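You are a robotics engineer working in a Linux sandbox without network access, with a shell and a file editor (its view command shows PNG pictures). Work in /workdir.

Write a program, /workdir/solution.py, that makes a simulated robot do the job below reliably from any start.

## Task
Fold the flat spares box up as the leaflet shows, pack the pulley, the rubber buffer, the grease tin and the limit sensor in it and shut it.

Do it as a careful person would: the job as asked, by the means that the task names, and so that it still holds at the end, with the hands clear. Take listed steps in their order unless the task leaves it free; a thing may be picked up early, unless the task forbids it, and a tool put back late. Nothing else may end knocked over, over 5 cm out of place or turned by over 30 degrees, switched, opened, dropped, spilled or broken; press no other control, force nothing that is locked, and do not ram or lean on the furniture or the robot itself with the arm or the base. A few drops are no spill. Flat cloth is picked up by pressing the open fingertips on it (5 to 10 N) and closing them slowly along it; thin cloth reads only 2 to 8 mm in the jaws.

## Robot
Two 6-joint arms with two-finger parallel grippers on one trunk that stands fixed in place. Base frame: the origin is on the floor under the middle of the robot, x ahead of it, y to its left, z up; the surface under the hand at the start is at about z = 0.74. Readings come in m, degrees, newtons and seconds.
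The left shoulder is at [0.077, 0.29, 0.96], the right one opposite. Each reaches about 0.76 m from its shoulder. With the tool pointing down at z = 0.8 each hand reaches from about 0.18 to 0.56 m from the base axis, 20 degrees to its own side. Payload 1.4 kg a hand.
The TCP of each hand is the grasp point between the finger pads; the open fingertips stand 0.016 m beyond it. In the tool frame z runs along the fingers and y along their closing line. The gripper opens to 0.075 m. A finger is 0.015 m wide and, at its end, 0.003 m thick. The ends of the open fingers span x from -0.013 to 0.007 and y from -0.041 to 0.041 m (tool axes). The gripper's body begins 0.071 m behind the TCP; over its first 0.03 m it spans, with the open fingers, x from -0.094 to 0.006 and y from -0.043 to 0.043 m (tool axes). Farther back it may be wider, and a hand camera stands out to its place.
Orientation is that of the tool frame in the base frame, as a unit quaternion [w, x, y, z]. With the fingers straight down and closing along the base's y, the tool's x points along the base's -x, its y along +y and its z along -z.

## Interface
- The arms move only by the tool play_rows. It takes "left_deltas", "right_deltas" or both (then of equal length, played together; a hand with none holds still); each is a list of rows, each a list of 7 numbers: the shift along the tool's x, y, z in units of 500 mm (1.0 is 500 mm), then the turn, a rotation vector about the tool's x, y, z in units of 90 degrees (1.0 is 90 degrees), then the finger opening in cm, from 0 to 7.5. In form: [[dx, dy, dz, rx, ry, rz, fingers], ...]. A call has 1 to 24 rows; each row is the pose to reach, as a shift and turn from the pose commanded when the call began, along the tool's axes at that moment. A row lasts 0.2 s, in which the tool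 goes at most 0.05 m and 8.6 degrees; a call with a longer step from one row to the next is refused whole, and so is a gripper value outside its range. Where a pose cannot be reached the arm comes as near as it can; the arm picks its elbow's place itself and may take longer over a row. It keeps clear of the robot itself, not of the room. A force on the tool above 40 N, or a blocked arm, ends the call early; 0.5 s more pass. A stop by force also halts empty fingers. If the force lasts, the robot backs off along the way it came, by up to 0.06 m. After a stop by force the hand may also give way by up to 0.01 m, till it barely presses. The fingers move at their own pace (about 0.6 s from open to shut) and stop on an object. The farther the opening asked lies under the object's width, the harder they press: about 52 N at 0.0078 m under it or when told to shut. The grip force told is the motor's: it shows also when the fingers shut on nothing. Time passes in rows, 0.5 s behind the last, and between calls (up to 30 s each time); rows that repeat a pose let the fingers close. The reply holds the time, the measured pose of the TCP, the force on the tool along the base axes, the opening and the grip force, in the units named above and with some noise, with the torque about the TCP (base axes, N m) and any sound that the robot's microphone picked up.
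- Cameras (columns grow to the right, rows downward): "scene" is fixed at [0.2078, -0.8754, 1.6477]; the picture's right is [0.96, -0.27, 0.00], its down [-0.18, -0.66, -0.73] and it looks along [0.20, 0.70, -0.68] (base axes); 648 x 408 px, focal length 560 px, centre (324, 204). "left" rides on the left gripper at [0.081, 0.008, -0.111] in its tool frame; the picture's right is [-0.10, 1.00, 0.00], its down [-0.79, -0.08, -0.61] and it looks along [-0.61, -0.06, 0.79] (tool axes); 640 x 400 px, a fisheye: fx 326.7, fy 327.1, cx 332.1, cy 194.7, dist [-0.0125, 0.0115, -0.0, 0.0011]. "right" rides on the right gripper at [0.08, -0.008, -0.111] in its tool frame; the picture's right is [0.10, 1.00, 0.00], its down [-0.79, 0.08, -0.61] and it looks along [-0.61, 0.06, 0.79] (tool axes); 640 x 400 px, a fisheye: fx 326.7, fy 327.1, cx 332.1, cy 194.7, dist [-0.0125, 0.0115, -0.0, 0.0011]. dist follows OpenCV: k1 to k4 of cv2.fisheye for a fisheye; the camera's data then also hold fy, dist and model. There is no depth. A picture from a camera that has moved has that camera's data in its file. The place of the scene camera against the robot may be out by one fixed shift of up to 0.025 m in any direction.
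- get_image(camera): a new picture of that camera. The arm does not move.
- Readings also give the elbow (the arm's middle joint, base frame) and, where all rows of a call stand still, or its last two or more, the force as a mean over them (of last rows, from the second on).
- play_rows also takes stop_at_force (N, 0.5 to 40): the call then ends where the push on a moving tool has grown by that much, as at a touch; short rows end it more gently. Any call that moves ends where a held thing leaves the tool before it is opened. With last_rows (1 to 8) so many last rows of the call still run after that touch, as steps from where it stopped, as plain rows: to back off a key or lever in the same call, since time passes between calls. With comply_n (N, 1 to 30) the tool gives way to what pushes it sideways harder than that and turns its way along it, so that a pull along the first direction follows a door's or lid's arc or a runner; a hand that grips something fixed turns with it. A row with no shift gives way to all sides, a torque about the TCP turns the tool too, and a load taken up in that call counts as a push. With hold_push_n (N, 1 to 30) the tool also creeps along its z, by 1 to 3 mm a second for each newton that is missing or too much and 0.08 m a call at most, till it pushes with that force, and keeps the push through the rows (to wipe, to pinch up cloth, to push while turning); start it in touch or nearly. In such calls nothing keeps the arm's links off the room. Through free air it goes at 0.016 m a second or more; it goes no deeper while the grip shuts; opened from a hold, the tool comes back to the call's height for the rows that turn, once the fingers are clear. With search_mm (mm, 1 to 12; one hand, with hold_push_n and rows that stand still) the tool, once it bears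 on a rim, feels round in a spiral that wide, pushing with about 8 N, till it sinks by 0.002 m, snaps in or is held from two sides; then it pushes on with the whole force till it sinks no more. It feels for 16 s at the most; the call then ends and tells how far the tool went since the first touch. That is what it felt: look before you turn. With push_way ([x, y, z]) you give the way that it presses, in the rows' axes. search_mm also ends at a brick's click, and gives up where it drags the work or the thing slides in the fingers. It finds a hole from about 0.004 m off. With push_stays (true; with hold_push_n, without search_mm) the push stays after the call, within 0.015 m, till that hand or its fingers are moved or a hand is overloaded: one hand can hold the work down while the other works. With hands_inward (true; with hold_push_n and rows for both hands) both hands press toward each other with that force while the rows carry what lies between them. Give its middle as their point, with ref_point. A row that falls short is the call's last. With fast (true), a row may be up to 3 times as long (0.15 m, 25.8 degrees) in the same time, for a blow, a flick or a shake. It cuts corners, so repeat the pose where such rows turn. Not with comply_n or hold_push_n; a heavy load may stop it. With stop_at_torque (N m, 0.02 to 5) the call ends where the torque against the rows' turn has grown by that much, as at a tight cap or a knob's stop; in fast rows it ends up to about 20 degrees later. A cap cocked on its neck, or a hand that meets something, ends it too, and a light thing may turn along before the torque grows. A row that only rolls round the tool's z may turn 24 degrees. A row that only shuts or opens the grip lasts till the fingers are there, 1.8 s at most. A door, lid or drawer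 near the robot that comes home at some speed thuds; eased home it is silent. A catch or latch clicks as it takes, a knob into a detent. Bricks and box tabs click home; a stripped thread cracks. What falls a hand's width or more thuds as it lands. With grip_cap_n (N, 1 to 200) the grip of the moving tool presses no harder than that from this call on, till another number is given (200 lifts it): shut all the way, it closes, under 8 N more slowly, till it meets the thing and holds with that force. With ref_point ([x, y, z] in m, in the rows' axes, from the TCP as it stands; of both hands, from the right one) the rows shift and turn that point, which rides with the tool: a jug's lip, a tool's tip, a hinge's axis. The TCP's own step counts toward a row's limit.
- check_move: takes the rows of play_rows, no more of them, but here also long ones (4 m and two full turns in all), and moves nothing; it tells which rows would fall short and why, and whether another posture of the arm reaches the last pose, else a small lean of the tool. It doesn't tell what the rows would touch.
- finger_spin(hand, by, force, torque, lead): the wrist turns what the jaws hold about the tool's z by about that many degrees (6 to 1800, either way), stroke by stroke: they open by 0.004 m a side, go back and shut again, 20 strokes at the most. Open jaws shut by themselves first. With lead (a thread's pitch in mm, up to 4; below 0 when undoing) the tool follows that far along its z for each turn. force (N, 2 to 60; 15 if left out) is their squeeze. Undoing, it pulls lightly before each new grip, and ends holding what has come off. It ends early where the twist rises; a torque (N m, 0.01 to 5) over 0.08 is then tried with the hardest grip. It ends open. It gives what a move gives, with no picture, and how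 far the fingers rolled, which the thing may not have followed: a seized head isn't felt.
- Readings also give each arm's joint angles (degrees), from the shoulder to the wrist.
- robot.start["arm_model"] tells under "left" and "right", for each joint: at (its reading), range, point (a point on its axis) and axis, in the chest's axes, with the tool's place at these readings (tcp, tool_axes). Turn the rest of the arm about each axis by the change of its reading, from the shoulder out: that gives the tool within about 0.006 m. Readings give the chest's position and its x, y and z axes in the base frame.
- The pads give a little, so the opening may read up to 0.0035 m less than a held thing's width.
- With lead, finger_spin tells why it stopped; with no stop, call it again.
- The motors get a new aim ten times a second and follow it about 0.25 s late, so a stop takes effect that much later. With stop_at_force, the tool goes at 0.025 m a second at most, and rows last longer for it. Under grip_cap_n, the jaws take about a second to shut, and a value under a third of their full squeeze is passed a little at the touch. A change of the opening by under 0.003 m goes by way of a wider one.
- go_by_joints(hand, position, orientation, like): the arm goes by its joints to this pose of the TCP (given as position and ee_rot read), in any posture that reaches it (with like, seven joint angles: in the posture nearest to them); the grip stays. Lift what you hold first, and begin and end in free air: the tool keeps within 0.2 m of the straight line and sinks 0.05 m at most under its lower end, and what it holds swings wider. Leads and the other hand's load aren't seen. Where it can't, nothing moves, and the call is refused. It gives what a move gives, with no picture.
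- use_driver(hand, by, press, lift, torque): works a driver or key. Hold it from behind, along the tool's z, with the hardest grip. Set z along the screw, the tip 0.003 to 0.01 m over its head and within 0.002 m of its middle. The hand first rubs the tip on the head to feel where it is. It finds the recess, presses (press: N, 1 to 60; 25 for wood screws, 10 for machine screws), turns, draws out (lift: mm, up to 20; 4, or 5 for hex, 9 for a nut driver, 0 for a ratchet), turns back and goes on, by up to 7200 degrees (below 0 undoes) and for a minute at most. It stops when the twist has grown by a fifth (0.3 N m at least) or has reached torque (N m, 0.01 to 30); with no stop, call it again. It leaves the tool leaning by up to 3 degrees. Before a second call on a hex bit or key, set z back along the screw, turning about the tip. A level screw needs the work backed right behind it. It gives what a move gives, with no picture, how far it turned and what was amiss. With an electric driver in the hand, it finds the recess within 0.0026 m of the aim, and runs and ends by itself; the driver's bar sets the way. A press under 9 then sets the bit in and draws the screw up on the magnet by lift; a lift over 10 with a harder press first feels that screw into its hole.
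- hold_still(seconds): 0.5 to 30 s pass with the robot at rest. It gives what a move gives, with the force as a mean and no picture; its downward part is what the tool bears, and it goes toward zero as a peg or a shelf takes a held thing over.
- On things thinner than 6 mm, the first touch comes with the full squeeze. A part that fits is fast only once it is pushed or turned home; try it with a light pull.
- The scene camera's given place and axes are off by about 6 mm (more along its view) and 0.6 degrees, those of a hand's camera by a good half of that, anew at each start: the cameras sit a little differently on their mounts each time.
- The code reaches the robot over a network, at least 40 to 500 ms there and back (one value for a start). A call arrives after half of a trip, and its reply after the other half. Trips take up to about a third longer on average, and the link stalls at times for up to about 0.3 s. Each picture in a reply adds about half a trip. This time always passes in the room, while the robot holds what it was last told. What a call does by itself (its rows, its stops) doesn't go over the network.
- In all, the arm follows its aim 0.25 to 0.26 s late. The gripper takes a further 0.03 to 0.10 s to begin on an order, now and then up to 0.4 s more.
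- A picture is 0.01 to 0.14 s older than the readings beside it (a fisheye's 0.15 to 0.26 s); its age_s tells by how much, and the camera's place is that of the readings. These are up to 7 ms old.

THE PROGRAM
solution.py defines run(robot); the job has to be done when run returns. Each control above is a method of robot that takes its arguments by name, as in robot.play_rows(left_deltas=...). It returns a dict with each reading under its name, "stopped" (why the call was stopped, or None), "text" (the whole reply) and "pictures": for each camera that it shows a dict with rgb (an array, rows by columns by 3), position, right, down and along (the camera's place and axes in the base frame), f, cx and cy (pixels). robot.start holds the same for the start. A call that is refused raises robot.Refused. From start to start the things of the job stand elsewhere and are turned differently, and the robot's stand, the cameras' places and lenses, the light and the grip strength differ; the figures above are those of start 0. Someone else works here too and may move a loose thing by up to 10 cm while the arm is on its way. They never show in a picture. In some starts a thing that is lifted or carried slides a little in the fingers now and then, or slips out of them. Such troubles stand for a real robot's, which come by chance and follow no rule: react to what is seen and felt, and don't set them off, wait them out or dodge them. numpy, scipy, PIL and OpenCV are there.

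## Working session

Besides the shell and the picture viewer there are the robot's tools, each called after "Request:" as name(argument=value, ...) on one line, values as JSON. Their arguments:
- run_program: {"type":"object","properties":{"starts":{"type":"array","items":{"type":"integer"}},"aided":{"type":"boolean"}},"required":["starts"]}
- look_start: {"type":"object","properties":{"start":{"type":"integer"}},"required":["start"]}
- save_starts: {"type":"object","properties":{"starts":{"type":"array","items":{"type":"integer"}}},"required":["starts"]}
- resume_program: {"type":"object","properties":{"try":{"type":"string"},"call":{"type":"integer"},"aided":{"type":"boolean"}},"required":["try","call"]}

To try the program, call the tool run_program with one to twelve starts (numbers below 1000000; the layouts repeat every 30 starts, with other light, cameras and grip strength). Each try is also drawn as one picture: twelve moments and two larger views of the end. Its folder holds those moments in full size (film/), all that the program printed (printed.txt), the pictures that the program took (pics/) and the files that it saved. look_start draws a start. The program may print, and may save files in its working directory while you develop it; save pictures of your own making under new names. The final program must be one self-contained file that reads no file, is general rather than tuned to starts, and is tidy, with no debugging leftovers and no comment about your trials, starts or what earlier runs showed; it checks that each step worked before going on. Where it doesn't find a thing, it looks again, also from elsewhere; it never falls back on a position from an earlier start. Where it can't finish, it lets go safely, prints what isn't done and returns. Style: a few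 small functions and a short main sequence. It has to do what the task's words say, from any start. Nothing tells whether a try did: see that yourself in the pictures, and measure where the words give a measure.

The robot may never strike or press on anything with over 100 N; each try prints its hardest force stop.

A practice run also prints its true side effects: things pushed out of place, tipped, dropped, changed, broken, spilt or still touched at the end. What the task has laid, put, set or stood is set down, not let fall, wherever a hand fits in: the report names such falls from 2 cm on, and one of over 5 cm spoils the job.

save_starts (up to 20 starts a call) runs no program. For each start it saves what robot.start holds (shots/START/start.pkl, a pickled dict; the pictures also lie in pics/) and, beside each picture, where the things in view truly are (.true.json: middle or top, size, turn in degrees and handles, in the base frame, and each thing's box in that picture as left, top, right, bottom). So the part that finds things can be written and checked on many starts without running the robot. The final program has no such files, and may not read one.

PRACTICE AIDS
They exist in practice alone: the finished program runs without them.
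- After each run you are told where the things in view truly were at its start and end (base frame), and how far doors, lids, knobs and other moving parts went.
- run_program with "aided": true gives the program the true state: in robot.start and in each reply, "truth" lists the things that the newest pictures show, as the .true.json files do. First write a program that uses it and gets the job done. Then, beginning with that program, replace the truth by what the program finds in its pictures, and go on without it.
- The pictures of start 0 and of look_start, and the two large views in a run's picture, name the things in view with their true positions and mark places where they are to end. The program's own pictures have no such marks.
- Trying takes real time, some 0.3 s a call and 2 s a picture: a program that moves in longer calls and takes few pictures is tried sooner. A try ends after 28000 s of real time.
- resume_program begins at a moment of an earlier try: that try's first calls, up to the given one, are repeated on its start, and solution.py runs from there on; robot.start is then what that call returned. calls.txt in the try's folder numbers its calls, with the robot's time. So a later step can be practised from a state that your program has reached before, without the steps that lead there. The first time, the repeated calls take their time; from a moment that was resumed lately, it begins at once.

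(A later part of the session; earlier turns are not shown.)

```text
truly, parts that move: flat spares box inner wall turns from 90 (shut) to 0 (open) degrees: 0 at the start, 0 to 122.4 on the way, 91.5 at the end; flat spares box wall top turns from 90 (shut) to 0 (open) degrees: -0 at the start, -0.6 to 89.3 on the way, 87.6 at the end; flat spares box front wall turns from 90 (shut) to 0 (open) degrees: -0 at the start, -0.4 to 90.6 on the way, 89.4 at the end; flat spares box right front ear turns from 90 (shut) to 0 (open) degrees: -0 at the start, -16.7 to 136.9 on the way, 89.6 at the end; flat spares box right back ear turns from 90 (shut) to 0 (open) degrees: 0 at the start, -16.7 to 172 on the way, 89.7 at the end; flat spares box right lid wing turns from 90 (shut) to 0 (open) degrees: 0 at the start, 0 to 172 on the way, 92.3 at the end; flat spares box back wall turns from 90 (shut) to 0 (open) degrees: -0 at the start, -2.2 to 90.6 on the way, 87.5 at the end; flat spares box lid turns from 90 (shut) to 0 (open) degrees: 0 at the start, -0.4 to 93.7 on the way, 93.7 at the end

start 147: the program ran to its end; ended at 633 s after 386 calls; force stops 0; side effects: none; picture: runs/104_start147/film.png
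truly, at the start (base frame, m): flat spares box middle [0.29, 0.02, 0.741], turned 165.0 degrees; pulley middle [0.527, 0.132, 0.749], turned -137.0 degrees; flat spares box inside top [0.29, 0.018, 0.743], turned 165.0 degrees; rubber buffer middle [0.486, -0.161, 0.749], turned 157.0 degrees; grease tin middle [0.462, -0.027, 0.749], turned 73.0 degrees; limit sensor middle [0.513, 0.054, 0.748], turned 111.0 degrees; flat spares box inner wall middle [0.329, 0.168, 0.741], turned to 0.0 degrees (shut 90.0, open 0.0); flat spares box wall top middle [0.322, 0.143, 0.741], turned to -0.0 degrees (shut 90.0, open 0.0); flat spares box front wall middle [0.316, 0.117, 0.741], turned to -0.0 degrees (shut 90.0, open 0.0); flat spares box left front ear middle [0.408, 0.095, 0.741], turned to -0.0 degrees (shut 90.0, open 0.0); flat spares box left lid wing middle [0.323, -0.194, 0.741], turned to 0.0 degrees (shut 90.0, open 0.0); flat spares box lid middle [0.241, -0.169, 0.741], turned to 0.0 degrees (shut 90.0, open 0.0); flat spares box left back ear middle [0.357, -0.101, 0.741], turned to 0.0 degrees (shut 90.0, open 0.0); flat spares box back wall middle [0.265, -0.077, 0.741], turned to -0.0 degrees (shut 90.0, open 0.0); flat spares box right front ear middle [0.224, 0.143, 0.741], turned to -0.0 degrees (shut 90.0, open 0.0); flat spares box left side middle [0.383, -0.004, 0.741], turned to -0.0 degrees (shut 90.0, open 0.0)
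truly, at the end (base frame, m): flat spares box middle [0.348, 0.002, 0.741], turned -179.0 degrees; flat spares box inside top [0.348, 0.0, 0.743], turned -179.0 degrees; flat spares box wall top middle [0.348, 0.075, 0.789], turned to 86.0 degrees (shut 90.0, open 0.0); white guide roller middle [0.325, 0.34, 0.746], turned -90.0 degrees; white guide roller middle [0.4, 0.34, 0.746], turned -90.0 degrees; flat spares box front wall middle [0.348, 0.079, 0.765], turned to 89.4 degrees (shut 90.0, open 0.0); flat spares box inner wall middle [0.348, 0.072, 0.766], turned to 93.4 degrees (shut 90.0, open 0.0); flat spares box back wall middle [0.349, -0.076, 0.765], turned to 87.4 degrees (shut 90.0, open 0.0); orange bridge bar middle [0.25, 0.38, 0.744], turned 0.0 degrees; steel thumb nut middle [0.47, 0.35, 0.747], turned 90.0 degrees; brass spacer middle [0.325, 0.415, 0.746], turned -90.0 degrees; brass spacer middle [0.4, 0.415, 0.746], turned -90.0 degrees; flat spares box lid middle [0.348, -0.005, 0.786], turned to 94.5 degrees (shut 90.0, open 0.0); steel thumb nut middle [0.47, 0.41, 0.747], turned 90.0 degrees; flat spares box right lid wing middle [0.282, -0.004, 0.768], turned to 90.2 degrees (shut 90.0, open 0.0); flat spares box right side middle [0.277, 0.001, 0.765], turned to 89.5 degrees (shut 90.0, open 0.0)
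truly, parts that move: flat spares box inner wall turns from 90 (shut) to 0 (open) degrees: 0 at the start, 0 to 122.1 on the way, 93.4 at the end; flat spares box wall top turns from 90 (shut) to 0 (open) degrees: -0 at the start, -0.9 to 88.7 on the way, 86 at the end; flat spares box front wall turns from 90 (shut) to 0 (open) degrees: -0 at the start, -0.4 to 90.7 on the way, 89.4 at the end; flat spares box left front ear turns from 90 (shut) to 0 (open) degrees: -0 at the start, -13.7 to 145.7 on the way, 89.6 at the end; flat spares box left lid wing turns from 90 (shut) to 0 (open) degrees: 0 at the start, -0.2 to 172 on the way, 91.3 at the end; flat spares box lid turns from 90 (shut) to 0 (open) degrees: 0 at the start, -0.6 to 94.5 on the way, 94.5 at the end; flat spares box left back ear turns from 90 (shut) to 0 (open) degrees: 0 at the start, -13.7 to 172 on the way, 89.5 at the end; flat spares box back wall turns from 90 (shut) to 0 (open) degrees: -0 at the start, -2 to 90.5 on the way, 87.4 at the end

start 148: the program ran to its end; ended at 585 s after 324 calls; force stops 0; side effects: none; picture: runs/104_start148/film.png
truly, at the start (base frame, m): flat spares box middle [0.373, -0.108, 0.741], turned 162.0 degrees; pulley middle [0.495, 0.217, 0.749], turned -90.0 degrees; flat spares box inside top [0.372, -0.109, 0.743], turned 162.0 degrees; rubber buffer middle [0.547, -0.233, 0.749], turned -174.0 degrees; grease tin middle [0.581, -0.115, 0.749], turned -141.0 degrees; limit sensor middle [0.476, -0.262, 0.748], turned 70.0 degrees; flat spares box right front ear middle [0.313, 0.019, 0.741], turned to -0.0 degrees (shut 90.0, open 0.0); flat spares box left lid wing middle [0.394, -0.322, 0.741], turned to 0.0 degrees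 (shut 90.0, open 0.0); flat spares box lid middle [0.314, -0.294, 0.741], turned to 0.0 degrees (shut 90.0, open 0.0); flat spares box left back ear middle [0.433, -0.231, 0.741], turned to 0.0 degrees (shut 90.0, open 0.0); flat spares box right side middle [0.282, -0.079, 0.741], turned to -0.0 degrees (shut 90.0, open 0.0); flat spares box back wall middle [0.343, -0.203, 0.741], turned to -0.0 degrees (shut 90.0, open 0.0); flat spares box lid flap middle [0.286, -0.38, 0.741], turned to 0.0 degrees (shut 90.0, open 0.0); flat spares box front wall middle [0.403, -0.012, 0.741], turned to -0.0 degrees (shut 90.0, open 0.0); flat spares box wall top middle [0.412, 0.014, 0.741], turned to -0.0 degrees (shut 90.0, open 0.0); flat spares box inner wall middle [0.42, 0.039, 0.741], turned to 0.0 degrees (shut 90.0, open 0.0)
truly, at the end (base frame, m): flat spares box middle [0.344, 0.0, 0.741], turned 179.0 degrees; flat spares box inside top [0.344, -0.002, 0.743], turned 179.0 degrees; white guide roller middle [0.375, 0.29, 0.746], turned -90.0 degrees; flat spares box wall top middle [0.345, 0.073, 0.789], turned to 87.0 degrees (shut 90.0, open 0.0); orange bridge bar middle [0.3, 0.33, 0.744], turned 0.0 degrees; white guide roller middle [0.45, 0.29, 0.746], turned -90.0 degrees; flat spares box front wall middle [0.345, 0.077, 0.765], turned to 89.4 degrees (shut 90.0, open 0.0); brass spacer middle [0.375, 0.365, 0.746], turned -90.0 degrees; flat spares box right front ear middle [0.303, 0.074, 0.765], turned to 89.6 degrees (shut 90.0, open 0.0); flat spares box inner wall middle [0.345, 0.069, 0.766], turned to 92.1 degrees (shut 90.0, open 0.0); flat spares box back wall middle [0.343, -0.078, 0.765], turned to 87.8 degrees (shut 90.0, open 0.0); flat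 spares box right back ear middle [0.298, -0.073, 0.765], turned to 90.0 degrees (shut 90.0, open 0.0); brass spacer middle [0.45, 0.365, 0.746], turned -90.0 degrees; steel thumb nut middle [0.52, 0.3, 0.747], turned 90.0 degrees; flat spares box lid middle [0.344, -0.007, 0.787], turned to 93.6 degrees (shut 90.0, open 0.0); steel thumb nut middle [0.52, 0.36, 0.747], turned 90.0 degrees
truly, parts that move: flat spares box right front ear turns from 90 (shut) to 0 (open) degrees: -0 at the start, -19.5 to 137.7 on the way, 89.6 at the end; flat spares box left lid wing turns from 90 (shut) to 0 (open) degrees: 0 at the start, 0 to 172 on the way, 91 at the end; flat spares box lid turns from 90 (shut) to 0 (open) degrees: 0 at the start, -0.5 to 93.6 on the way, 93.6 at the end; flat spares box left back ear turns from 90 (shut) to 0 (open) degrees: 0 at the start, -13.8 to 172 on the way, 89.8 at the end; flat spares box right side turns from 90 (shut) to 0 (open) degrees: -0 at the start, -0 to 143.8 on the way, 89.4 at the end; flat spares box back wall turns from 90 (shut) to 0 (open) degrees: -0 at the start, -2 to 90.6 on the way, 87.8 at the end; flat spares box lid flap turns from 90 (shut) to 0 (open) degrees: 0 at the start, 0 to 117 on the way, 86.2 at the end; flat spares box front wall turns from 90 (shut) to 0 (open) degrees: -0 at the start, -0.5 to 94.1 on the way, 89.4 at the end

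start 149: the program ran to its end; ended at 648 s after 314 calls; force stops 0; side effects: none; picture: runs/104_start149/film.png
truly, at the start (base frame, m): flat spares box middle [0.377, 0.002, 0.741], turned 159.0 degrees; pulley middle [0.576, 0.082, 0.749], turned 97.0 degrees; flat spares box inside top [0.377, 0.001, 0.743], turned 159.0 degrees; rubber buffer middle [0.581, 0.213, 0.749], turned 175.0 degrees; grease tin middle [0.579, 0.016, 0.749], turned -94.0 degrees; limit sensor middle [0.512, -0.14, 0.748], turned -153.0 degrees; flat spares box back wall middle [0.342, -0.092, 0.741], turned to -0.0 degrees (shut 90.0, open 0.0); flat spares box right front ear middle [0.324, 0.131, 0.741], turned to -0.0 degrees (shut 90.0, open 0.0); flat spares box right back ear middle [0.253, -0.058, 0.741], turned to 0.0 degrees (shut 90.0, open 0.0); flat spares box lid middle [0.309, -0.181, 0.741], turned to 0.0 degrees (shut 90.0, open 0.0); flat spares box right lid wing middle [0.228, -0.154, 0.741], turned to 0.0 degrees (shut 90.0, open 0.0); flat spares box left back ear middle [0.431, -0.124, 0.741], turned to 0.0 degrees (shut 90.0, open 0.0); flat spares box right side middle [0.288, 0.036, 0.741], turned to -0.0 degrees (shut 90.0, open 0.0); flat spares box front wall middle [0.413, 0.096, 0.741], turned to -0.0 degrees (shut 90.0, open 0.0); flat spares box wall top middle [0.422, 0.121, 0.741], turned to -0.0 degrees (shut 90.0, open 0.0); flat spares box left lid wing middle [0.387, -0.213, 0.741], turned to 0.0 degrees (shut 90.0, open 0.0)
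truly, at the end (base frame, m): flat spares box middle [0.341, 0.002, 0.741], turned 180.0 degrees; flat spares box inside top [0.341, 0.0, 0.743], turned 180.0 degrees; white guide roller middle [0.375, 0.29, 0.746], turned -90.0 degrees; orange bridge bar middle [0.3, 0.33, 0.744], turned 0.0 degrees; flat spares box wall top middle [0.341, 0.075, 0.789], turned to 86.8 degrees (shut 90.0, open 0.0); flat spares box front wall middle [0.341, 0.079, 0.765], turned to 89.4 degrees (shut 90.0, open 0.0); white guide roller middle [0.45, 0.29, 0.746], turned -90.0 degrees; brass spacer middle [0.375, 0.365, 0.746], turned -90.0 degrees; flat spares box right front ear middle [0.299, 0.075, 0.765], turned to 89.6 degrees (shut 90.0, open 0.0); flat spares box inner wall middle [0.341, 0.071, 0.766], turned to 92.4 degrees (shut 90.0, open 0.0); flat spares box lid flap middle [0.341, 0.067, 0.767], turned to 85.9 degrees (shut 90.0, open 0.0); flat spares box back wall middle [0.341, -0.076, 0.765], turned to 87.4 degrees (shut 90.0, open 0.0); brass spacer middle [0.45, 0.365, 0.746], turned -90.0 degrees; steel thumb nut middle [0.52, 0.3, 0.747], turned 90.0 degrees; flat spares box lid middle [0.341, -0.005, 0.787], turned to 93.7 degrees (shut 90.0, open 0.0); flat spares box right side middle [0.269, 0.002, 0.765], turned to 89.4 degrees (shut 90.0, open 0.0)
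truly, parts that move: flat spares box back wall turns from 90 (shut) to 0 (open) degrees: -0 at the start, -2.3 to 90.6 on the way, 87.4 at the end; flat spares box right front ear turns from 90 (shut) to 0 (open) degrees: -0 at the start, -19 to 138.4 on the way, 89.6 at the end; flat spares box right back ear turns from 90 (shut) to 0 (open) degrees: 0 at the start, -19 to 172 on the way, 89.7 at the end; flat spares box lid turns from 90 (shut) to 0 (open) degrees: 0 at the start, -0.4 to 93.7 on the way, 93.7 at the end; flat spares box right lid wing turns from 90 (shut) to 0 (open) degrees: 0 at the start, 0 to 172 on the way, 92.3 at the end; flat spares box left back ear turns from 90 (shut) to 0 (open) degrees: 0 at the start, -14.1 to 172 on the way, 89.5 at the end; flat spares box right side turns from 90 (shut) to 0 (open) degrees: -0 at the start, -0 to 143.8 on the way, 89.4 at the end; flat spares box front wall turns from 90 (shut) to 0 (open) degrees: -0 at the start, -0.3 to 94.7 on the way, 89.4 at the end

start 150: the program ran to its end; ended at 601 s after 364 calls; force stops 0; side effects: none; picture: runs/104_start150/film.png
truly, at the start (base frame, m): flat spares box middle [0.3, 0.023, 0.741], turned -171.0 degrees; pulley middle [0.557, 0.097, 0.749], turned -125.0 degrees; flat spares box inside top [0.3, 0.021, 0.743], turned -171.0 degrees; rubber buffer middle [0.478, -0.052, 0.749], turned 93.0 degrees; grease tin middle [0.465, 0.067, 0.749], turned 170.0 degrees; limit sensor middle [0.547, 0.019, 0.748], turned -104.0 degrees; flat spares box back wall middle [0.316, -0.076, 0.741], turned to -0.0 degrees (shut 90.0, open 0.0); flat spares box left front ear middle [0.377, 0.139, 0.741], turned to -0.0 degrees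 (shut 90.0, open 0.0); flat spares box inner wall middle [0.275, 0.174, 0.741], turned to 0.0 degrees (shut 90.0, open 0.0); flat spares box wall top middle [0.279, 0.148, 0.741], turned to -0.0 degrees (shut 90.0, open 0.0); flat spares box left back ear middle [0.41, -0.06, 0.741], turned to 0.0 degrees (shut 90.0, open 0.0); flat spares box front wall middle [0.283, 0.122, 0.741], turned to -0.0 degrees (shut 90.0, open 0.0); flat spares box lid middle [0.331, -0.17, 0.741], turned to 0.0 degrees (shut 90.0, open 0.0); flat spares box right back ear middle [0.222, -0.091, 0.741], turned to 0.0 degrees (shut 90.0, open 0.0); white guide roller middle [0.325, 0.29, 0.746], turned -90.0 degrees; white guide roller middle [0.4, 0.29, 0.746], turned -90.0 degrees
truly, at the end (base frame, m): flat spares box middle [0.337, 0.006, 0.741], turned 180.0 degrees; flat spares box inside top [0.337, 0.004, 0.743], turned 180.0 degrees; white guide roller middle [0.325, 0.29, 0.746], turned -90.0 degrees; flat spares box wall top middle [0.337, 0.079, 0.789], turned to 85.8 degrees (shut 90.0, open 0.0); white guide roller middle [0.4, 0.29, 0.746], turned -90.0 degrees; orange bridge bar middle [0.25, 0.33, 0.744], turned 0.0 degrees; flat spares box front wall middle [0.337, 0.083, 0.765], turned to 89.4 degrees (shut 90.0, open 0.0); brass spacer middle [0.325, 0.365, 0.746], turned -90.0 degrees; flat spares box right front ear middle [0.294, 0.079, 0.765], turned to 89.6 degrees (shut 90.0, open 0.0); flat spares box inner wall middle [0.337, 0.075, 0.766], turned to 93.3 degrees (shut 90.0, open 0.0); flat spares box back wall middle [0.337, -0.072, 0.765], turned to 87.8 degrees (shut 90.0, open 0.0); brass spacer middle [0.4, 0.365, 0.746], turned -90.0 degrees; steel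 thumb nut middle [0.47, 0.3, 0.747], turned 90.0 degrees; steel thumb nut middle [0.47, 0.36, 0.747], turned 90.0 degrees; flat spares box lid middle [0.337, -0.001, 0.787], turned to 93.7 degrees (shut 90.0, open 0.0); flat spares box right side middle [0.265, 0.006, 0.765], turned to 89.4 degrees (shut 90.0, open 0.0)
truly, parts that move: flat spares box back wall turns from 90 (shut) to 0 (open) degrees: -0 at the start, -1.8 to 90.6 on the way, 87.8 at the end; flat spares box left front ear turns from 90 (shut) to 0 (open) degrees: -0 at the start, -11.3 to 141.2 on the way, 89.6 at the end; flat spares box inner wall turns from 90 (shut) to 0 (open) degrees: 0 at the start, -0.3 to 122.3 on the way, 93.3 at the end; flat spares box wall top turns from 90 (shut) to 0 (open) degrees: -0 at the start, -0.6 to 87.5 on the way, 85.8 at the end; flat spares box left back ear turns from 90 (shut) to 0 (open) degrees: 0 at the start, -11.2 to 172 on the way, 89.6 at the end; flat spares box front wall turns from 90 (shut) to 0 (open) degrees: -0 at the start, -0.4 to 90.6 on the way, 89.4 at the end; flat spares box lid turns from 90 (shut) to 0 (open) degrees: 0 at the start, -0.5 to 93.7 on the way, 93.7 at the end; flat spares box right back ear turns from 90 (shut) to 0 (open) degrees: 0 at the start, -21.3 to 172 on the way, 89.6 at the end

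start 151: the program ran to its end; ended at 601 s after 324 calls; force stops 0; side effects: none; picture: runs/104_start151/film.png
truly, at the start (base frame, m): flat spares box middle [0.37, -0.079, 0.741], turned 177.0 degrees; pulley middle [0.557, -0.123, 0.749], turned -35.0 degrees; flat spares box inside top [0.37, -0.08, 0.743], turned 177.0 degrees; rubber buffer middle [0.555, -0.033, 0.749], turned -54.0 degrees; grease tin middle [0.529, 0.134, 0.749], turned -7.0 degrees; limit sensor middle [0.559, -0.208, 0.748], turned -175.0 degrees; flat spares box inner wall middle [0.378, 0.075, 0.741], turned to 0.0 degrees (shut 90.0, open 0.0); flat spares box wall top middle [0.377, 0.048, 0.741], turned to -0.0 degrees (shut 90.0, open 0.0); flat spares box right front ear middle [0.281, 0.028, 0.741], turned to -0.0 degrees (shut 90.0, open 0.0); flat spares box front wall middle [0.375, 0.022, 0.741], turned to -0.0 degrees (shut 90.0, open 0.0); flat spares box left front ear middle [0.47, 0.019, 0.741], turned to -0.0 degrees (shut 90.0, open 0.0); flat spares box right side middle [0.275, -0.074, 0.741], turned to -0.0 degrees (shut 90.0, open 0.0); flat spares box right back ear middle [0.271, -0.173, 0.741], turned to 0.0 degrees (shut 90.0, open 0.0); flat spares box back wall middle [0.365, -0.179, 0.741], turned to -0.0 degrees (shut 90.0, open 0.0); flat spares box left side middle [0.466, -0.083, 0.741], turned to -0.0 degrees (shut 90.0, open 0.0); flat spares box right lid wing middle [0.276, -0.272, 0.741], turned to 0.0 degrees (shut 90.0, open 0.0)
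truly, at the end (base frame, m): flat spares box middle [0.331, -0.002, 0.741], turned 179.0 degrees; flat spares box inside top [0.331, -0.003, 0.743], turned 179.0 degrees; flat spares box wall top middle [0.332, 0.072, 0.789], turned to 90.0 degrees (shut 90.0, open 0.0); orange bridge bar middle [0.35, 0.33, 0.744], turned 0.0 degrees; white guide roller middle [0.425, 0.29, 0.746], turned -90.0 degrees; flat spares box front wall middle [0.332, 0.075, 0.765], turned to 89.4 degrees (shut 90.0, open 0.0); flat spares box right front ear middle [0.29, 0.073, 0.765], turned to 89.6 degrees (shut 90.0, open 0.0); flat spares box inner wall middle [0.332, 0.068, 0.765], turned to 89.2 degrees (shut 90.0, open 0.0); flat spares box back wall middle [0.329, -0.079, 0.765], turned to 87.6 degrees (shut 90.0, open 0.0); brass spacer middle [0.425, 0.365, 0.746], turned -90.0 degrees; white guide roller middle [0.5, 0.29, 0.746], turned -90.0 degrees; flat spares box lid middle [0.331, -0.008, 0.787], turned to 93.9 degrees (shut 90.0, open 0.0); flat spares box right side middle [0.259, 0.0, 0.765], turned to 89.5 degrees (shut 90.0, open 0.0); flat spares box right lid wing middle [0.264, -0.005, 0.769], turned to 90.9 degrees (shut 90.0, open 0.0); brass spacer middle [0.5, 0.365, 0.746], turned -90.0 degrees; flat spares box left side middle [0.402, -0.003, 0.765], turned to 89.5 degrees (shut 90.0, open 0.0)
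truly, parts that move: flat spares box inner wall turns from 90 (shut) to 0 (open) degrees: 0 at the start, 0 to 106.3 on the way, 89.2 at the end; flat spares box wall top turns from 90 (shut) to 0 (open) degrees: -0 at the start, -0.2 to 97.7 on the way, 90 at the end; flat spares box right front ear turns from 90 (shut) to 0 (open) degrees: -0 at the start, -19.2 to 136.6 on the way, 89.6 at the end; flat spares box front wall turns from 90 (shut) to 0 (open) degrees: -0 at the start, -0.3 to 90.8 on the way, 89.4 at the end; flat spares box left front ear turns from 90 (shut) to 0 (open) degrees: -0 at the start, -14.9 to 142.7 on the way, 89.6 at the end; flat spares box right side turns from 90 (shut) to 0 (open) degrees: -0 at the start, -0 to 143.8 on the way, 89.5 at the end; flat spares box right back ear turns from 90 (shut) to 0 (open) degrees: 0 at the start, -19.2 to 172 on the way, 89.7 at the end; flat spares box back wall turns from 90 (shut) to 0 (open) degrees: -0 at the start, -2 to 90.6 on the way, 87.6 at the end

start 152: the program ran to its end; ended at 665 s after 346 calls; force stops 0; side effects: none; picture: runs/104_start152/film.png
truly, at the start (base frame, m): flat spares box middle [0.249, 0.02, 0.741], turned -174.0 degrees; pulley middle [0.419, 0.218, 0.749], turned 154.0 degrees; flat spares box inside top [0.249, 0.018, 0.743], turned -174.0 degrees; rubber buffer middle [0.431, -0.188, 0.749], turned 114.0 degrees; grease tin middle [0.451, -0.109, 0.749], turned 132.0 degrees; limit sensor middle [0.517, 0.075, 0.748], turned 32.0 degrees; round spacer middle [0.325, 0.595, 0.746], turned -90.0 degrees; black carriage plate middle [0.375, 0.48, 0.77], turned -90.0 degrees; flat spares box left lid wing middle [0.355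, -0.168, 0.741], turned to 0.0 degrees (shut 90.0, open 0.0); flat spares box lid middle [0.27, -0.174, 0.741], turned to 0.0 degrees (shut 90.0, open 0.0); flat spares box back wall middle [0.26, -0.08, 0.741], turned to -0.0 degrees (shut 90.0, open 0.0); flat spares box left back ear middle [0.354, -0.069, 0.741], turned to 0.0 degrees (shut 90.0, open 0.0); round spacer middle [0.4, 0.595, 0.746], turned -90.0 degrees; orange bridge bar middle [0.25, 0.63, 0.744], turned 0.0 degrees; white guide roller middle [0.325, 0.67, 0.746], turned -90.0 degrees; flat spares box right lid wing middle [0.186, -0.187, 0.741], turned to 0.0 degrees (shut 90.0, open 0.0)
truly, at the end (base frame, m): flat spares box middle [0.339, 0.009, 0.741], turned -179.0 degrees; flat spares box inside top [0.339, 0.007, 0.743], turned -179.0 degrees; white guide roller middle [0.325, 0.29, 0.746], turned -90.0 degrees; white guide roller middle [0.4, 0.29, 0.746], turned -90.0 degrees; flat spares box wall top middle [0.338, 0.082, 0.789], turned to 86.6 degrees (shut 90.0, open 0.0); orange bridge bar middle [0.25, 0.33, 0.744], turned 0.0 degrees; brass spacer middle [0.325, 0.365, 0.746], turned -90.0 degrees; flat spares box front wall middle [0.338, 0.085, 0.765], turned to 89.4 degrees (shut 90.0, open 0.0); flat spares box inner wall middle [0.338, 0.078, 0.766], turned to 92.5 degrees (shut 90.0, open 0.0); brass spacer middle [0.4, 0.365, 0.746], turned -90.0 degrees; flat spares box back wall middle [0.34, -0.069, 0.765], turned to 87.7 degrees (shut 90.0, open 0.0); flat spares box right back ear middle [0.294, -0.065, 0.765], turned to 89.9 degrees (shut 90.0, open 0.0); steel thumb nut middle [0.47, 0.3, 0.747], turned 90.0 degrees; steel thumb nut middle [0.47, 0.36, 0.747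], turned 90.0 degrees; flat spares box lid middle [0.339, 0.002, 0.787], turned to 93.7 degrees (shut 90.0, open 0.0); flat spares box right side middle [0.267, 0.008, 0.765], turned to 89.4 degrees (shut 90.0, open 0.0)
truly, parts that move: flat spares box left lid wing turns from 90 (shut) to 0 (open) degrees: 0 at the start, 0 to 172 on the way, 91.9 at the end; flat spares box lid turns from 90 (shut) to 0 (open) degrees: 0 at the start, -0.5 to 93.7 on the way, 93.7 at the end; flat spares box back wall turns from 90 (shut) to 0 (open) degrees: -0 at the start, -2 to 90.6 on the way, 87.7 at the end; flat spares box left back ear turns from 90 (shut) to 0 (open) degrees: 0 at the start, -14.7 to 172 on the way, 89.7 at the end; flat spares box right lid wing turns from 90 (shut) to 0 (open) degrees: 0 at the start, 0 to 172 on the way, 91.4 at the end; flat spares box inner wall turns from 90 (shut) to 0 (open) degrees: 0 at the start, -0.2 to 122.7 on the way, 92.5 at the end; flat spares box wall top turns from 90 (shut) to 0 (open) degrees: -0 at the start, -1.2 to 87.8 on the way, 86.6 at the end; flat spares box front wall turns from 90 (shut) to 0 (open) degrees: -0 at the start, -0.3 to 92.6 on the way, 89.4 at the end

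start 153: the program ran to its end; ended at 575 s after 343 calls; force stops 0; side effects: none; picture: runs/104_start153/film.png
truly, at the start (base frame, m): flat spares box middle [0.415, 0.083, 0.741], turned 167.0 degrees; pulley middle [0.495, 0.298, 0.749], turned -42.0 degrees; flat spares box inside top [0.414, 0.081, 0.743], turned 167.0 degrees; rubber buffer middle [0.544, -0.076, 0.749], turned 112.0 degrees; grease tin middle [0.618, -0.039, 0.749], turned 174.0 degrees; limit sensor middle [0.557, -0.183, 0.748], turned 159.0 degrees; flat spares box right side middle [0.322, 0.104, 0.741], turned to -0.0 degrees (shut 90.0, open 0.0); orange t-shirt middle [0.51, -0.608, 0.766], its own corners (two of the hem, then the upper outer ends) [[0.455, -0.631, 0.746], [0.48, -0.584, 0.742], [0.519, -0.642, 0.741], [0.508, -0.462, 0.747]], the middle of its top edge [0.549, -0.57, 0.742], 20% lying open; flat spares box right front ear middle [0.345, 0.204, 0.741], turned to -0.0 degrees (shut 90.0, open 0.0); flat spares box right back ear middle [0.3, 0.007, 0.741], turned to 0.0 degrees (shut 90.0, open 0.0); flat spares box front wall middle [0.437, 0.181, 0.741], turned to -0.0 degrees (shut 90.0, open 0.0); flat spares box back wall middle [0.392, -0.015, 0.741], turned to -0.0 degrees (shut 90.0, open 0.0); flat spares box wall top middle [0.443, 0.207, 0.741], turned to -0.0 degrees (shut 90.0, open 0.0); flat spares box inner wall middle [0.449, 0.233, 0.741], turned to 0.0 degrees (shut 90.0, open 0.0); flat spares box left side middle [0.507, 0.062, 0.741], turned to -0.0 degrees (shut 90.0, open 0.0); flat spares box right lid wing middle [0.288, -0.091, 0.741], turned to 0.0 degrees (shut 90.0, open 0.0)
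truly, at the end (base frame, m): flat spares box middle [0.338, 0.015, 0.741], turned -177.0 degrees; flat spares box inside top [0.338, 0.014, 0.743], turned -177.0 degrees; flat spares box wall top middle [0.334, 0.089, 0.789], turned to 90.1 degrees (shut 90.0, open 0.0); flat spares box front wall middle [0.333, 0.092, 0.765], turned to 89.4 degrees (shut 90.0, open 0.0); flat spares box inner wall middle [0.334, 0.085, 0.765], turned to 89.1 degrees (shut 90.0, open 0.0); flat spares box back wall middle [0.342, -0.062, 0.765], turned to 87.4 degrees (shut 90.0, open 0.0); white guide roller middle [0.425, 0.39, 0.746], turned -90.0 degrees; orange bridge bar middle [0.35, 0.43, 0.744], turned 0.0 degrees; flat spares box lid middle [0.338, 0.008, 0.786], turned to 94.3 degrees (shut 90.0, open 0.0); flat spares box right side middle [0.266, 0.012, 0.765], turned to 89.5 degrees (shut 90.0, open 0.0); flat spares box right lid wing middle [0.271, 0.007, 0.768], turned to 90.4 degrees (shut 90.0, open 0.0); flat spares box left side middle [0.409, 0.019, 0.765], turned to 89.5 degrees (shut 90.0, open 0.0); white guide roller middle [0.5, 0.39, 0.746], turned -90.0 degrees; brass spacer middle [0.425, 0.465, 0.746], turned -90.0 degrees; brass spacer middle [0.5, 0.465, 0.746], turned -90.0 degrees; steel thumb nut middle [0.57, 0.4, 0.747], turned 90.0 degrees
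truly, parts that move: flat spares box right side turns from 90 (shut) to 0 (open) degrees: -0 at the start, -0 to 144.9 on the way, 89.5 at the end; flat spares box right front ear turns from 90 (shut) to 0 (open) degrees: -0 at the start, -22.2 to 135.3 on the way, 89.6 at the end; flat spares box right back ear turns from 90 (shut) to 0 (open) degrees: 0 at the start, -22.2 to 172 on the way, 89.5 at the end; flat spares box front wall turns from 90 (shut) to 0 (open) degrees: -0 at the start, -0.5 to 93 on the way, 89.4 at the end; flat spares box back wall turns from 90 (shut) to 0 (open) degrees: -0 at the start, -2.8 to 90.6 on the way, 87.4 at the end; flat spares box wall top turns from 90 (shut) to 0 (open) degrees: -0 at the start, -0.8 to 97.1 on the way, 90.1 at the end; flat spares box inner wall turns from 90 (shut) to 0 (open) degrees: 0 at the start, -0.2 to 106.9 on the way, 89.1 at the end; flat spares box left side turns from 90 (shut) to 0 (open) degrees: -0 at the start, -0 to 142.6 on the way, 89.5 at the end

start 154: the program ran to its end; ended at 593 s after 352 calls; force stops 0; side effects: none; picture: runs/104_start154/film.png
truly, at the start (base frame, m): flat spares box middle [0.266, 0.112, 0.741], turned 173.0 degrees; pulley middle [0.443, 0.294, 0.749], turned -98.0 degrees; flat spares box inside top [0.266, 0.11, 0.743], turned 173.0 degrees; rubber buffer middle [0.505, 0.122, 0.749], turned 122.0 degrees; grease tin middle [0.496, 0.018, 0.749], turned 121.0 degrees; limit sensor middle [0.453, -0.179, 0.748], turned -129.0 degrees; flat spares box lid middle [0.243, -0.082, 0.741], turned to 0.0 degrees (shut 90.0, open 0.0); flat spares box back wall middle [0.254, 0.012, 0.741], turned to -0.0 degrees (shut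 90.0, open 0.0); flat spares box left lid wing middle [0.327, -0.095, 0.741], turned to 0.0 degrees (shut 90.0, open 0.0); flat spares box left back ear middle [0.349, 0.001, 0.741], turned to 0.0 degrees (shut 90.0, open 0.0); flat spares box right lid wing middle [0.158, -0.075, 0.741], turned to 0.0 degrees (shut 90.0, open 0.0); flat spares box right back ear middle [0.16, 0.024, 0.741], turned to 0.0 degrees (shut 90.0, open 0.0); flat spares box lid flap middle [0.232, -0.172, 0.741], turned to 0.0 degrees (shut 90.0, open 0.0); flat spares box front wall middle [0.279, 0.211, 0.741], turned to -0.0 degrees (shut 90.0, open 0.0); flat spares box left side middle [0.361, 0.1, 0.741], turned to -0.0 degrees (shut 90.0, open 0.0); flat spares box wall top middle [0.282, 0.238, 0.741], turned to -0.0 degrees (shut 90.0, open 0.0)
truly, at the end (base frame, m): flat spares box middle [0.334, 0.014, 0.741], turned -178.0 degrees; flat spares box inside top [0.334, 0.012, 0.743], turned -178.0 degrees; flat spares box wall top middle [0.331, 0.087, 0.789], turned to 86.7 degrees (shut 90.0, open 0.0); flat spares box front wall middle [0.331, 0.091, 0.765], turned to 89.4 degrees (shut 90.0, open 0.0); flat spares box right front ear middle [0.288, 0.085, 0.765], turned to 89.6 degrees (shut 90.0, open 0.0); flat spares box inner wall middle [0.331, 0.083, 0.766], turned to 92.4 degrees (shut 90.0, open 0.0); white guide roller middle [0.325, 0.39, 0.746], turned -90.0 degrees; flat spares box back wall middle [0.337, -0.064, 0.765], turned to 87.5 degrees (shut 90.0, open 0.0); white guide roller middle [0.4, 0.39, 0.746], turned -90.0 degrees; orange bridge bar middle [0.25, 0.43, 0.744], turned 0.0 degrees; flat spares box lid middle [0.334, 0.007, 0.786], turned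 to 94.5 degrees (shut 90.0, open 0.0); steel thumb nut middle [0.47, 0.4, 0.747], turned 90.0 degrees; brass spacer middle [0.325, 0.465, 0.746], turned -90.0 degrees; flat spares box right side middle [0.262, 0.011, 0.765], turned to 89.5 degrees (shut 90.0, open 0.0); flat spares box right lid wing middle [0.267, 0.006, 0.768], turned to 90.4 degrees (shut 90.0, open 0.0); flat spares box left side middle [0.406, 0.017, 0.765], turned to 89.5 degrees (shut 90.0, open 0.0)
truly, parts that move: flat spares box lid turns from 90 (shut) to 0 (open) degrees: 0 at the start, -0.6 to 94.5 on the way, 94.5 at the end; flat spares box back wall turns from 90 (shut) to 0 (open) degrees: -0 at the start, -2 to 90.5 on the way, 87.5 at the end; flat spares box left lid wing turns from 90 (shut) to 0 (open) degrees: 0 at the start, 0 to 172 on the way, 90.7 at the end; flat spares box left back ear turns from 90 (shut) to 0 (open) degrees: 0 at the start, -16.1 to 172 on the way, 89.7 at the end; flat spares box right lid wing turns from 90 (shut) to 0 (open) degrees: 0 at the start, 0 to 172 on the way, 90.4 at the end; flat spares box right back ear turns from 90 (shut) to 0 (open) degrees: 0 at the start, -21.9 to 172 on the way, 89.7 at the end; flat spares box lid flap turns from 90 (shut) to 0 (open) degrees: 0 at the start, 0 to 109.1 on the way, 85.1 at the end; flat spares box front wall turns from 90 (shut) to 0 (open) degrees: -0 at the start, -0.3 to 91.1 on the way, 89.4 at the end

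start 155: the program ran to its end; ended at 561 s after 335 calls; force stops 0; side effects: none; picture: runs/104_start155/film.png
truly, at the start (base frame, m): flat spares box middle [0.423, 0.031, 0.741], turned 162.0 degrees; pulley middle [0.536, 0.238, 0.749], turned -7.0 degrees; flat spares box inside top [0.423, 0.029, 0.743], turned 162.0 degrees; rubber buffer middle [0.569, 0.152, 0.749], turned -164.0 degrees; grease tin middle [0.57, 0.308, 0.749], turned 121.0 degrees; limit sensor middle [0.546, -0.119, 0.748], turned -96.0 degrees; brass spacer middle [0.375, 0.465, 0.746], turned -90.0 degrees; orange bridge bar middle [0.3, 0.43, 0.744], turned 0.0 degrees; black carriage plate middle [0.425, 0.58, 0.77], turned -90.0 degrees; round spacer middle [0.375, 0.695, 0.746], turned -90.0 degrees; orange bridge bar middle [0.3, 0.73, 0.744], turned 0.0 degrees; brass spacer middle [0.45, 0.465, 0.746], turned -90.0 degrees; white guide roller middle [0.375, 0.39, 0.746], turned -90.0 degrees; flat spares box lid flap middle [0.336, -0.241, 0.741], turned to 0.0 degrees (shut 90.0, open 0.0); white guide roller middle [0.375, 0.77, 0.746], turned -90.0 degrees; white guide roller middle [0.45, 0.39, 0.746], turned -90.0 degrees
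truly, at the end (base frame, m): flat spares box middle [0.344, 0.008, 0.741], turned 180.0 degrees; flat spares box inside top [0.344, 0.006, 0.743], turned 180.0 degrees; flat spares box wall top middle [0.344, 0.081, 0.789], turned to 87.0 degrees (shut 90.0, open 0.0); flat spares box front wall middle [0.344, 0.085, 0.765], turned to 89.4 degrees (shut 90.0, open 0.0); flat spares box inner wall middle [0.344, 0.077, 0.766], turned to 92.2 degrees (shut 90.0, open 0.0); flat spares box lid flap middle [0.344, 0.073, 0.766], turned to 86.1 degrees (shut 90.0, open 0.0); flat spares box back wall middle [0.344, -0.07, 0.765], turned to 87.8 degrees (shut 90.0, open 0.0); white guide roller middle [0.375, 0.39, 0.746], turned -90.0 degrees; flat spares box right back ear middle [0.298, -0.065, 0.765], turned to 90.1 degrees (shut 90.0, open 0.0); white guide roller middle [0.45, 0.39, 0.746], turned -90.0 degrees; orange bridge bar middle [0.3, 0.43, 0.744], turned 0.0 degrees; flat spares box lid middle [0.344, 0.001, 0.787], turned to 93.7 degrees (shut 90.0, open 0.0); flat spares box right side middle [0.272, 0.008, 0.765], turned to 89.4 degrees (shut 90.0, open 0.0); flat spares box right lid wing middle [0.277, 0.004, 0.769], turned to 90.8 degrees (shut 90.0, open 0.0); flat spares box left side middle [0.416, 0.007, 0.765], turned to 89.4 degrees (shut 90.0, open 0.0); brass spacer middle [0.375, 0.465, 0.746], turned -90.0 degrees
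truly, parts that move: flat spares box lid flap turns from 90 (shut) to 0 (open) degrees: 0 at the start, 0 to 115.9 on the way, 86.1 at the end; flat spares box right lid wing turns from 90 (shut) to 0 (open) degrees: 0 at the start, 0 to 172 on the way, 90.8 at the end; flat spares box right front ear turns from 90 (shut) to 0 (open) degrees: -0 at the start, -17.6 to 132.4 on the way, 89.6 at the end; flat spares box lid turns from 90 (shut) to 0 (open) degrees: 0 at the start, -0.7 to 93.7 on the way, 93.7 at the end; flat spares box right back ear turns from 90 (shut) to 0 (open) degrees: 0 at the start, -17.6 to 172 on the way, 90.1 at the end; flat spares box right side turns from 90 (shut) to 0 (open) degrees: -0 at the start, -0 to 143.1 on the way, 89.4 at the end; flat spares box back wall turns from 90 (shut) to 0 (open) degrees: -0 at the start, -2 to 90.6 on the way, 87.8 at the end; flat spares box left lid wing turns from 90 (shut) to 0 (open) degrees: 0 at the start, 0 to 172 on the way, 90.9 at the end
```

```bash
cd /workdir && cp solution.py old/solution_104.py && for d in runs/104_*; do echo -n "$d: "; cat $d/printed.txt | head -3; echo; done; cat inside.py; python3 inside.py 104
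```

```text
runs/104_start144: 
runs/104_start145: 
runs/104_start146: 
runs/104_start147: 
runs/104_start148: 
runs/104_start149: 
runs/104_start150: 
runs/104_start151: 
runs/104_start152: 
runs/104_start153: 
runs/104_start154: 
runs/104_start155: 
import cv2,glob,sys,numpy as np
ims=[]
for d in sorted(glob.glob(f'runs/{sys.argv[1]}_*')):
    P=sorted(glob.glob(d+'/pics/*.png')); k=len(P)-1
    while 'right' not in P[k]: k-=1
    while 'right' in P[k]: k-=1
    im=cv2.imread(P[k+int(sys.argv[2]) if len(sys.argv)>2 else k]); im=cv2.resize(np.uint8(np.clip(im*(110/im.mean()),0,255)),None,fx=.62,fy=.62,interpolation=cv2.INTER_AREA)
    cv2.putText(im,d[-3:],(4,16),0,.55,(0,0,255),2); ims.append(im)
while len(ims)%3: ims.append(ims[0]*0)
cv2.imwrite('v/a.png',np.vstack([np.hstack(ims[i:i+3]) for i in range(0,len(ims),3)]))
```

View /workdir/v/a.png

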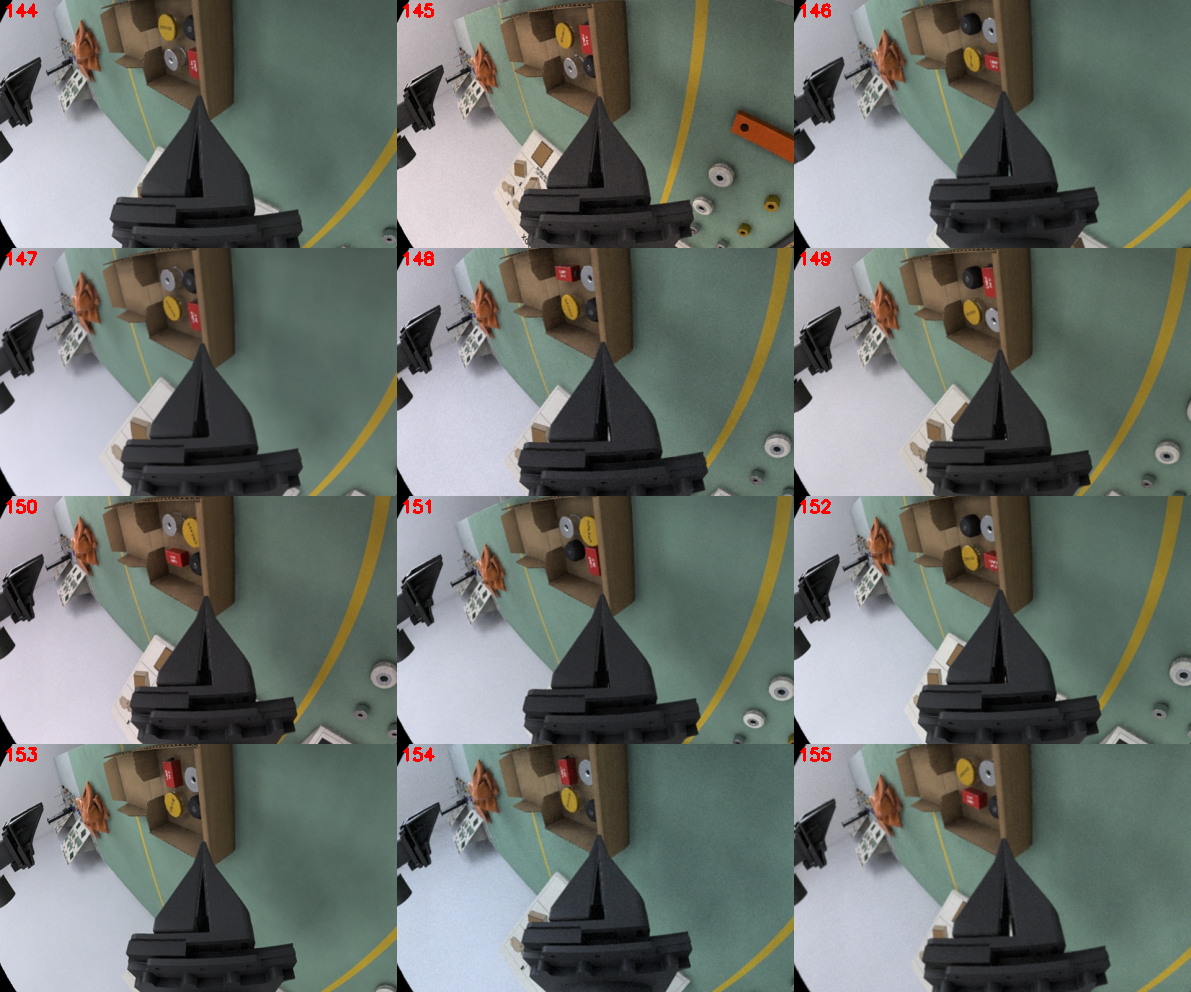

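View /workdir/runs/104_start153/film.png

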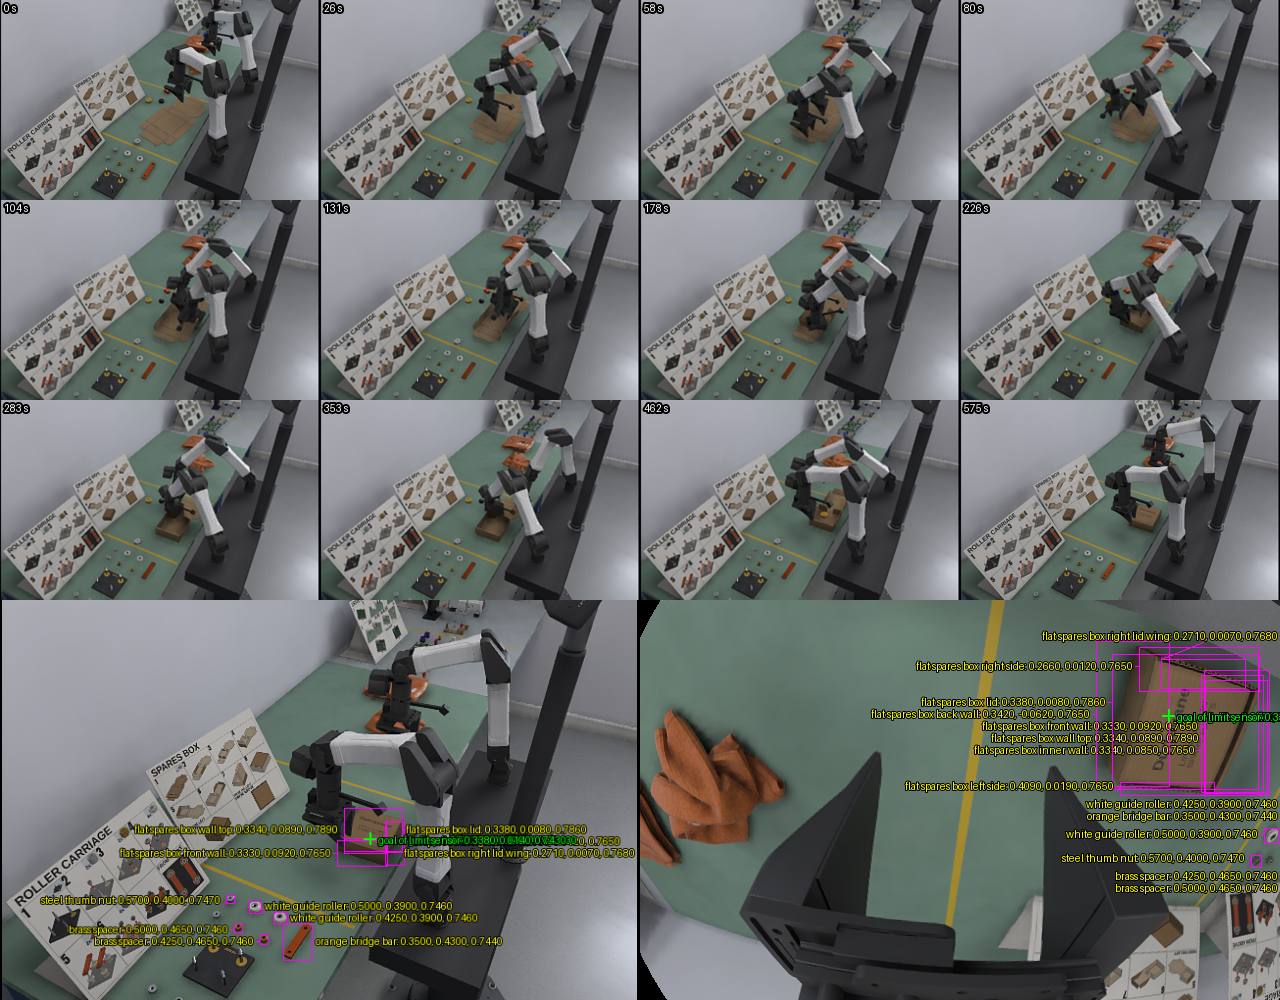

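```bash
cd /workdir && ls runs/104_start144 && head -5 runs/104_start144/calls.txt | cut -c1-300; for d in runs/104_*; do echo "$d: $(grep -c -i 'left the tool' $d/calls.txt) $(grep -c -i 'thud' $d/calls.txt) $(grep -c -i 'stop' $d/calls.txt)"; done; grep -n -i -E "truth|open\(|pickle|debug|trial|start [0-9]|earlier|imwrite|print" solution.py; wc -l solution.py; python3 -m pyflakes solution.py 2>/dev/null | head
```

```text
calls.txt
film
film.png
pics
printed.txt
solution.py
1 2.6 s play_rows
2 2.6 s get_image
3 2.8 s get_image
4 4.6 s play_rows
5 4.7 s get_image
runs/104_start144: 0 0 0
runs/104_start145: 0 0 0
runs/104_start146: 0 0 0
runs/104_start147: 0 0 0
runs/104_start148: 0 0 0
runs/104_start149: 0 0 0
runs/104_start150: 0 0 0
runs/104_start151: 0 0 0
runs/104_start152: 0 0 0
runs/104_start153: 0 0 0
runs/104_start154: 0 0 0
runs/104_start155: 0 0 0
614:def footprint(cells, smear):
645:        width, length, heading = footprint(GRID[blob][:, :2], smear)
1367:        print('The inner wall stays down, but its tabs were not heard to click.')
1588:            print(f'Stopped: {trouble}. Not done:', ', '.join(left.__name__.replace('_', ' ') for left in STEPS[number:]))
1590 solution.py
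```

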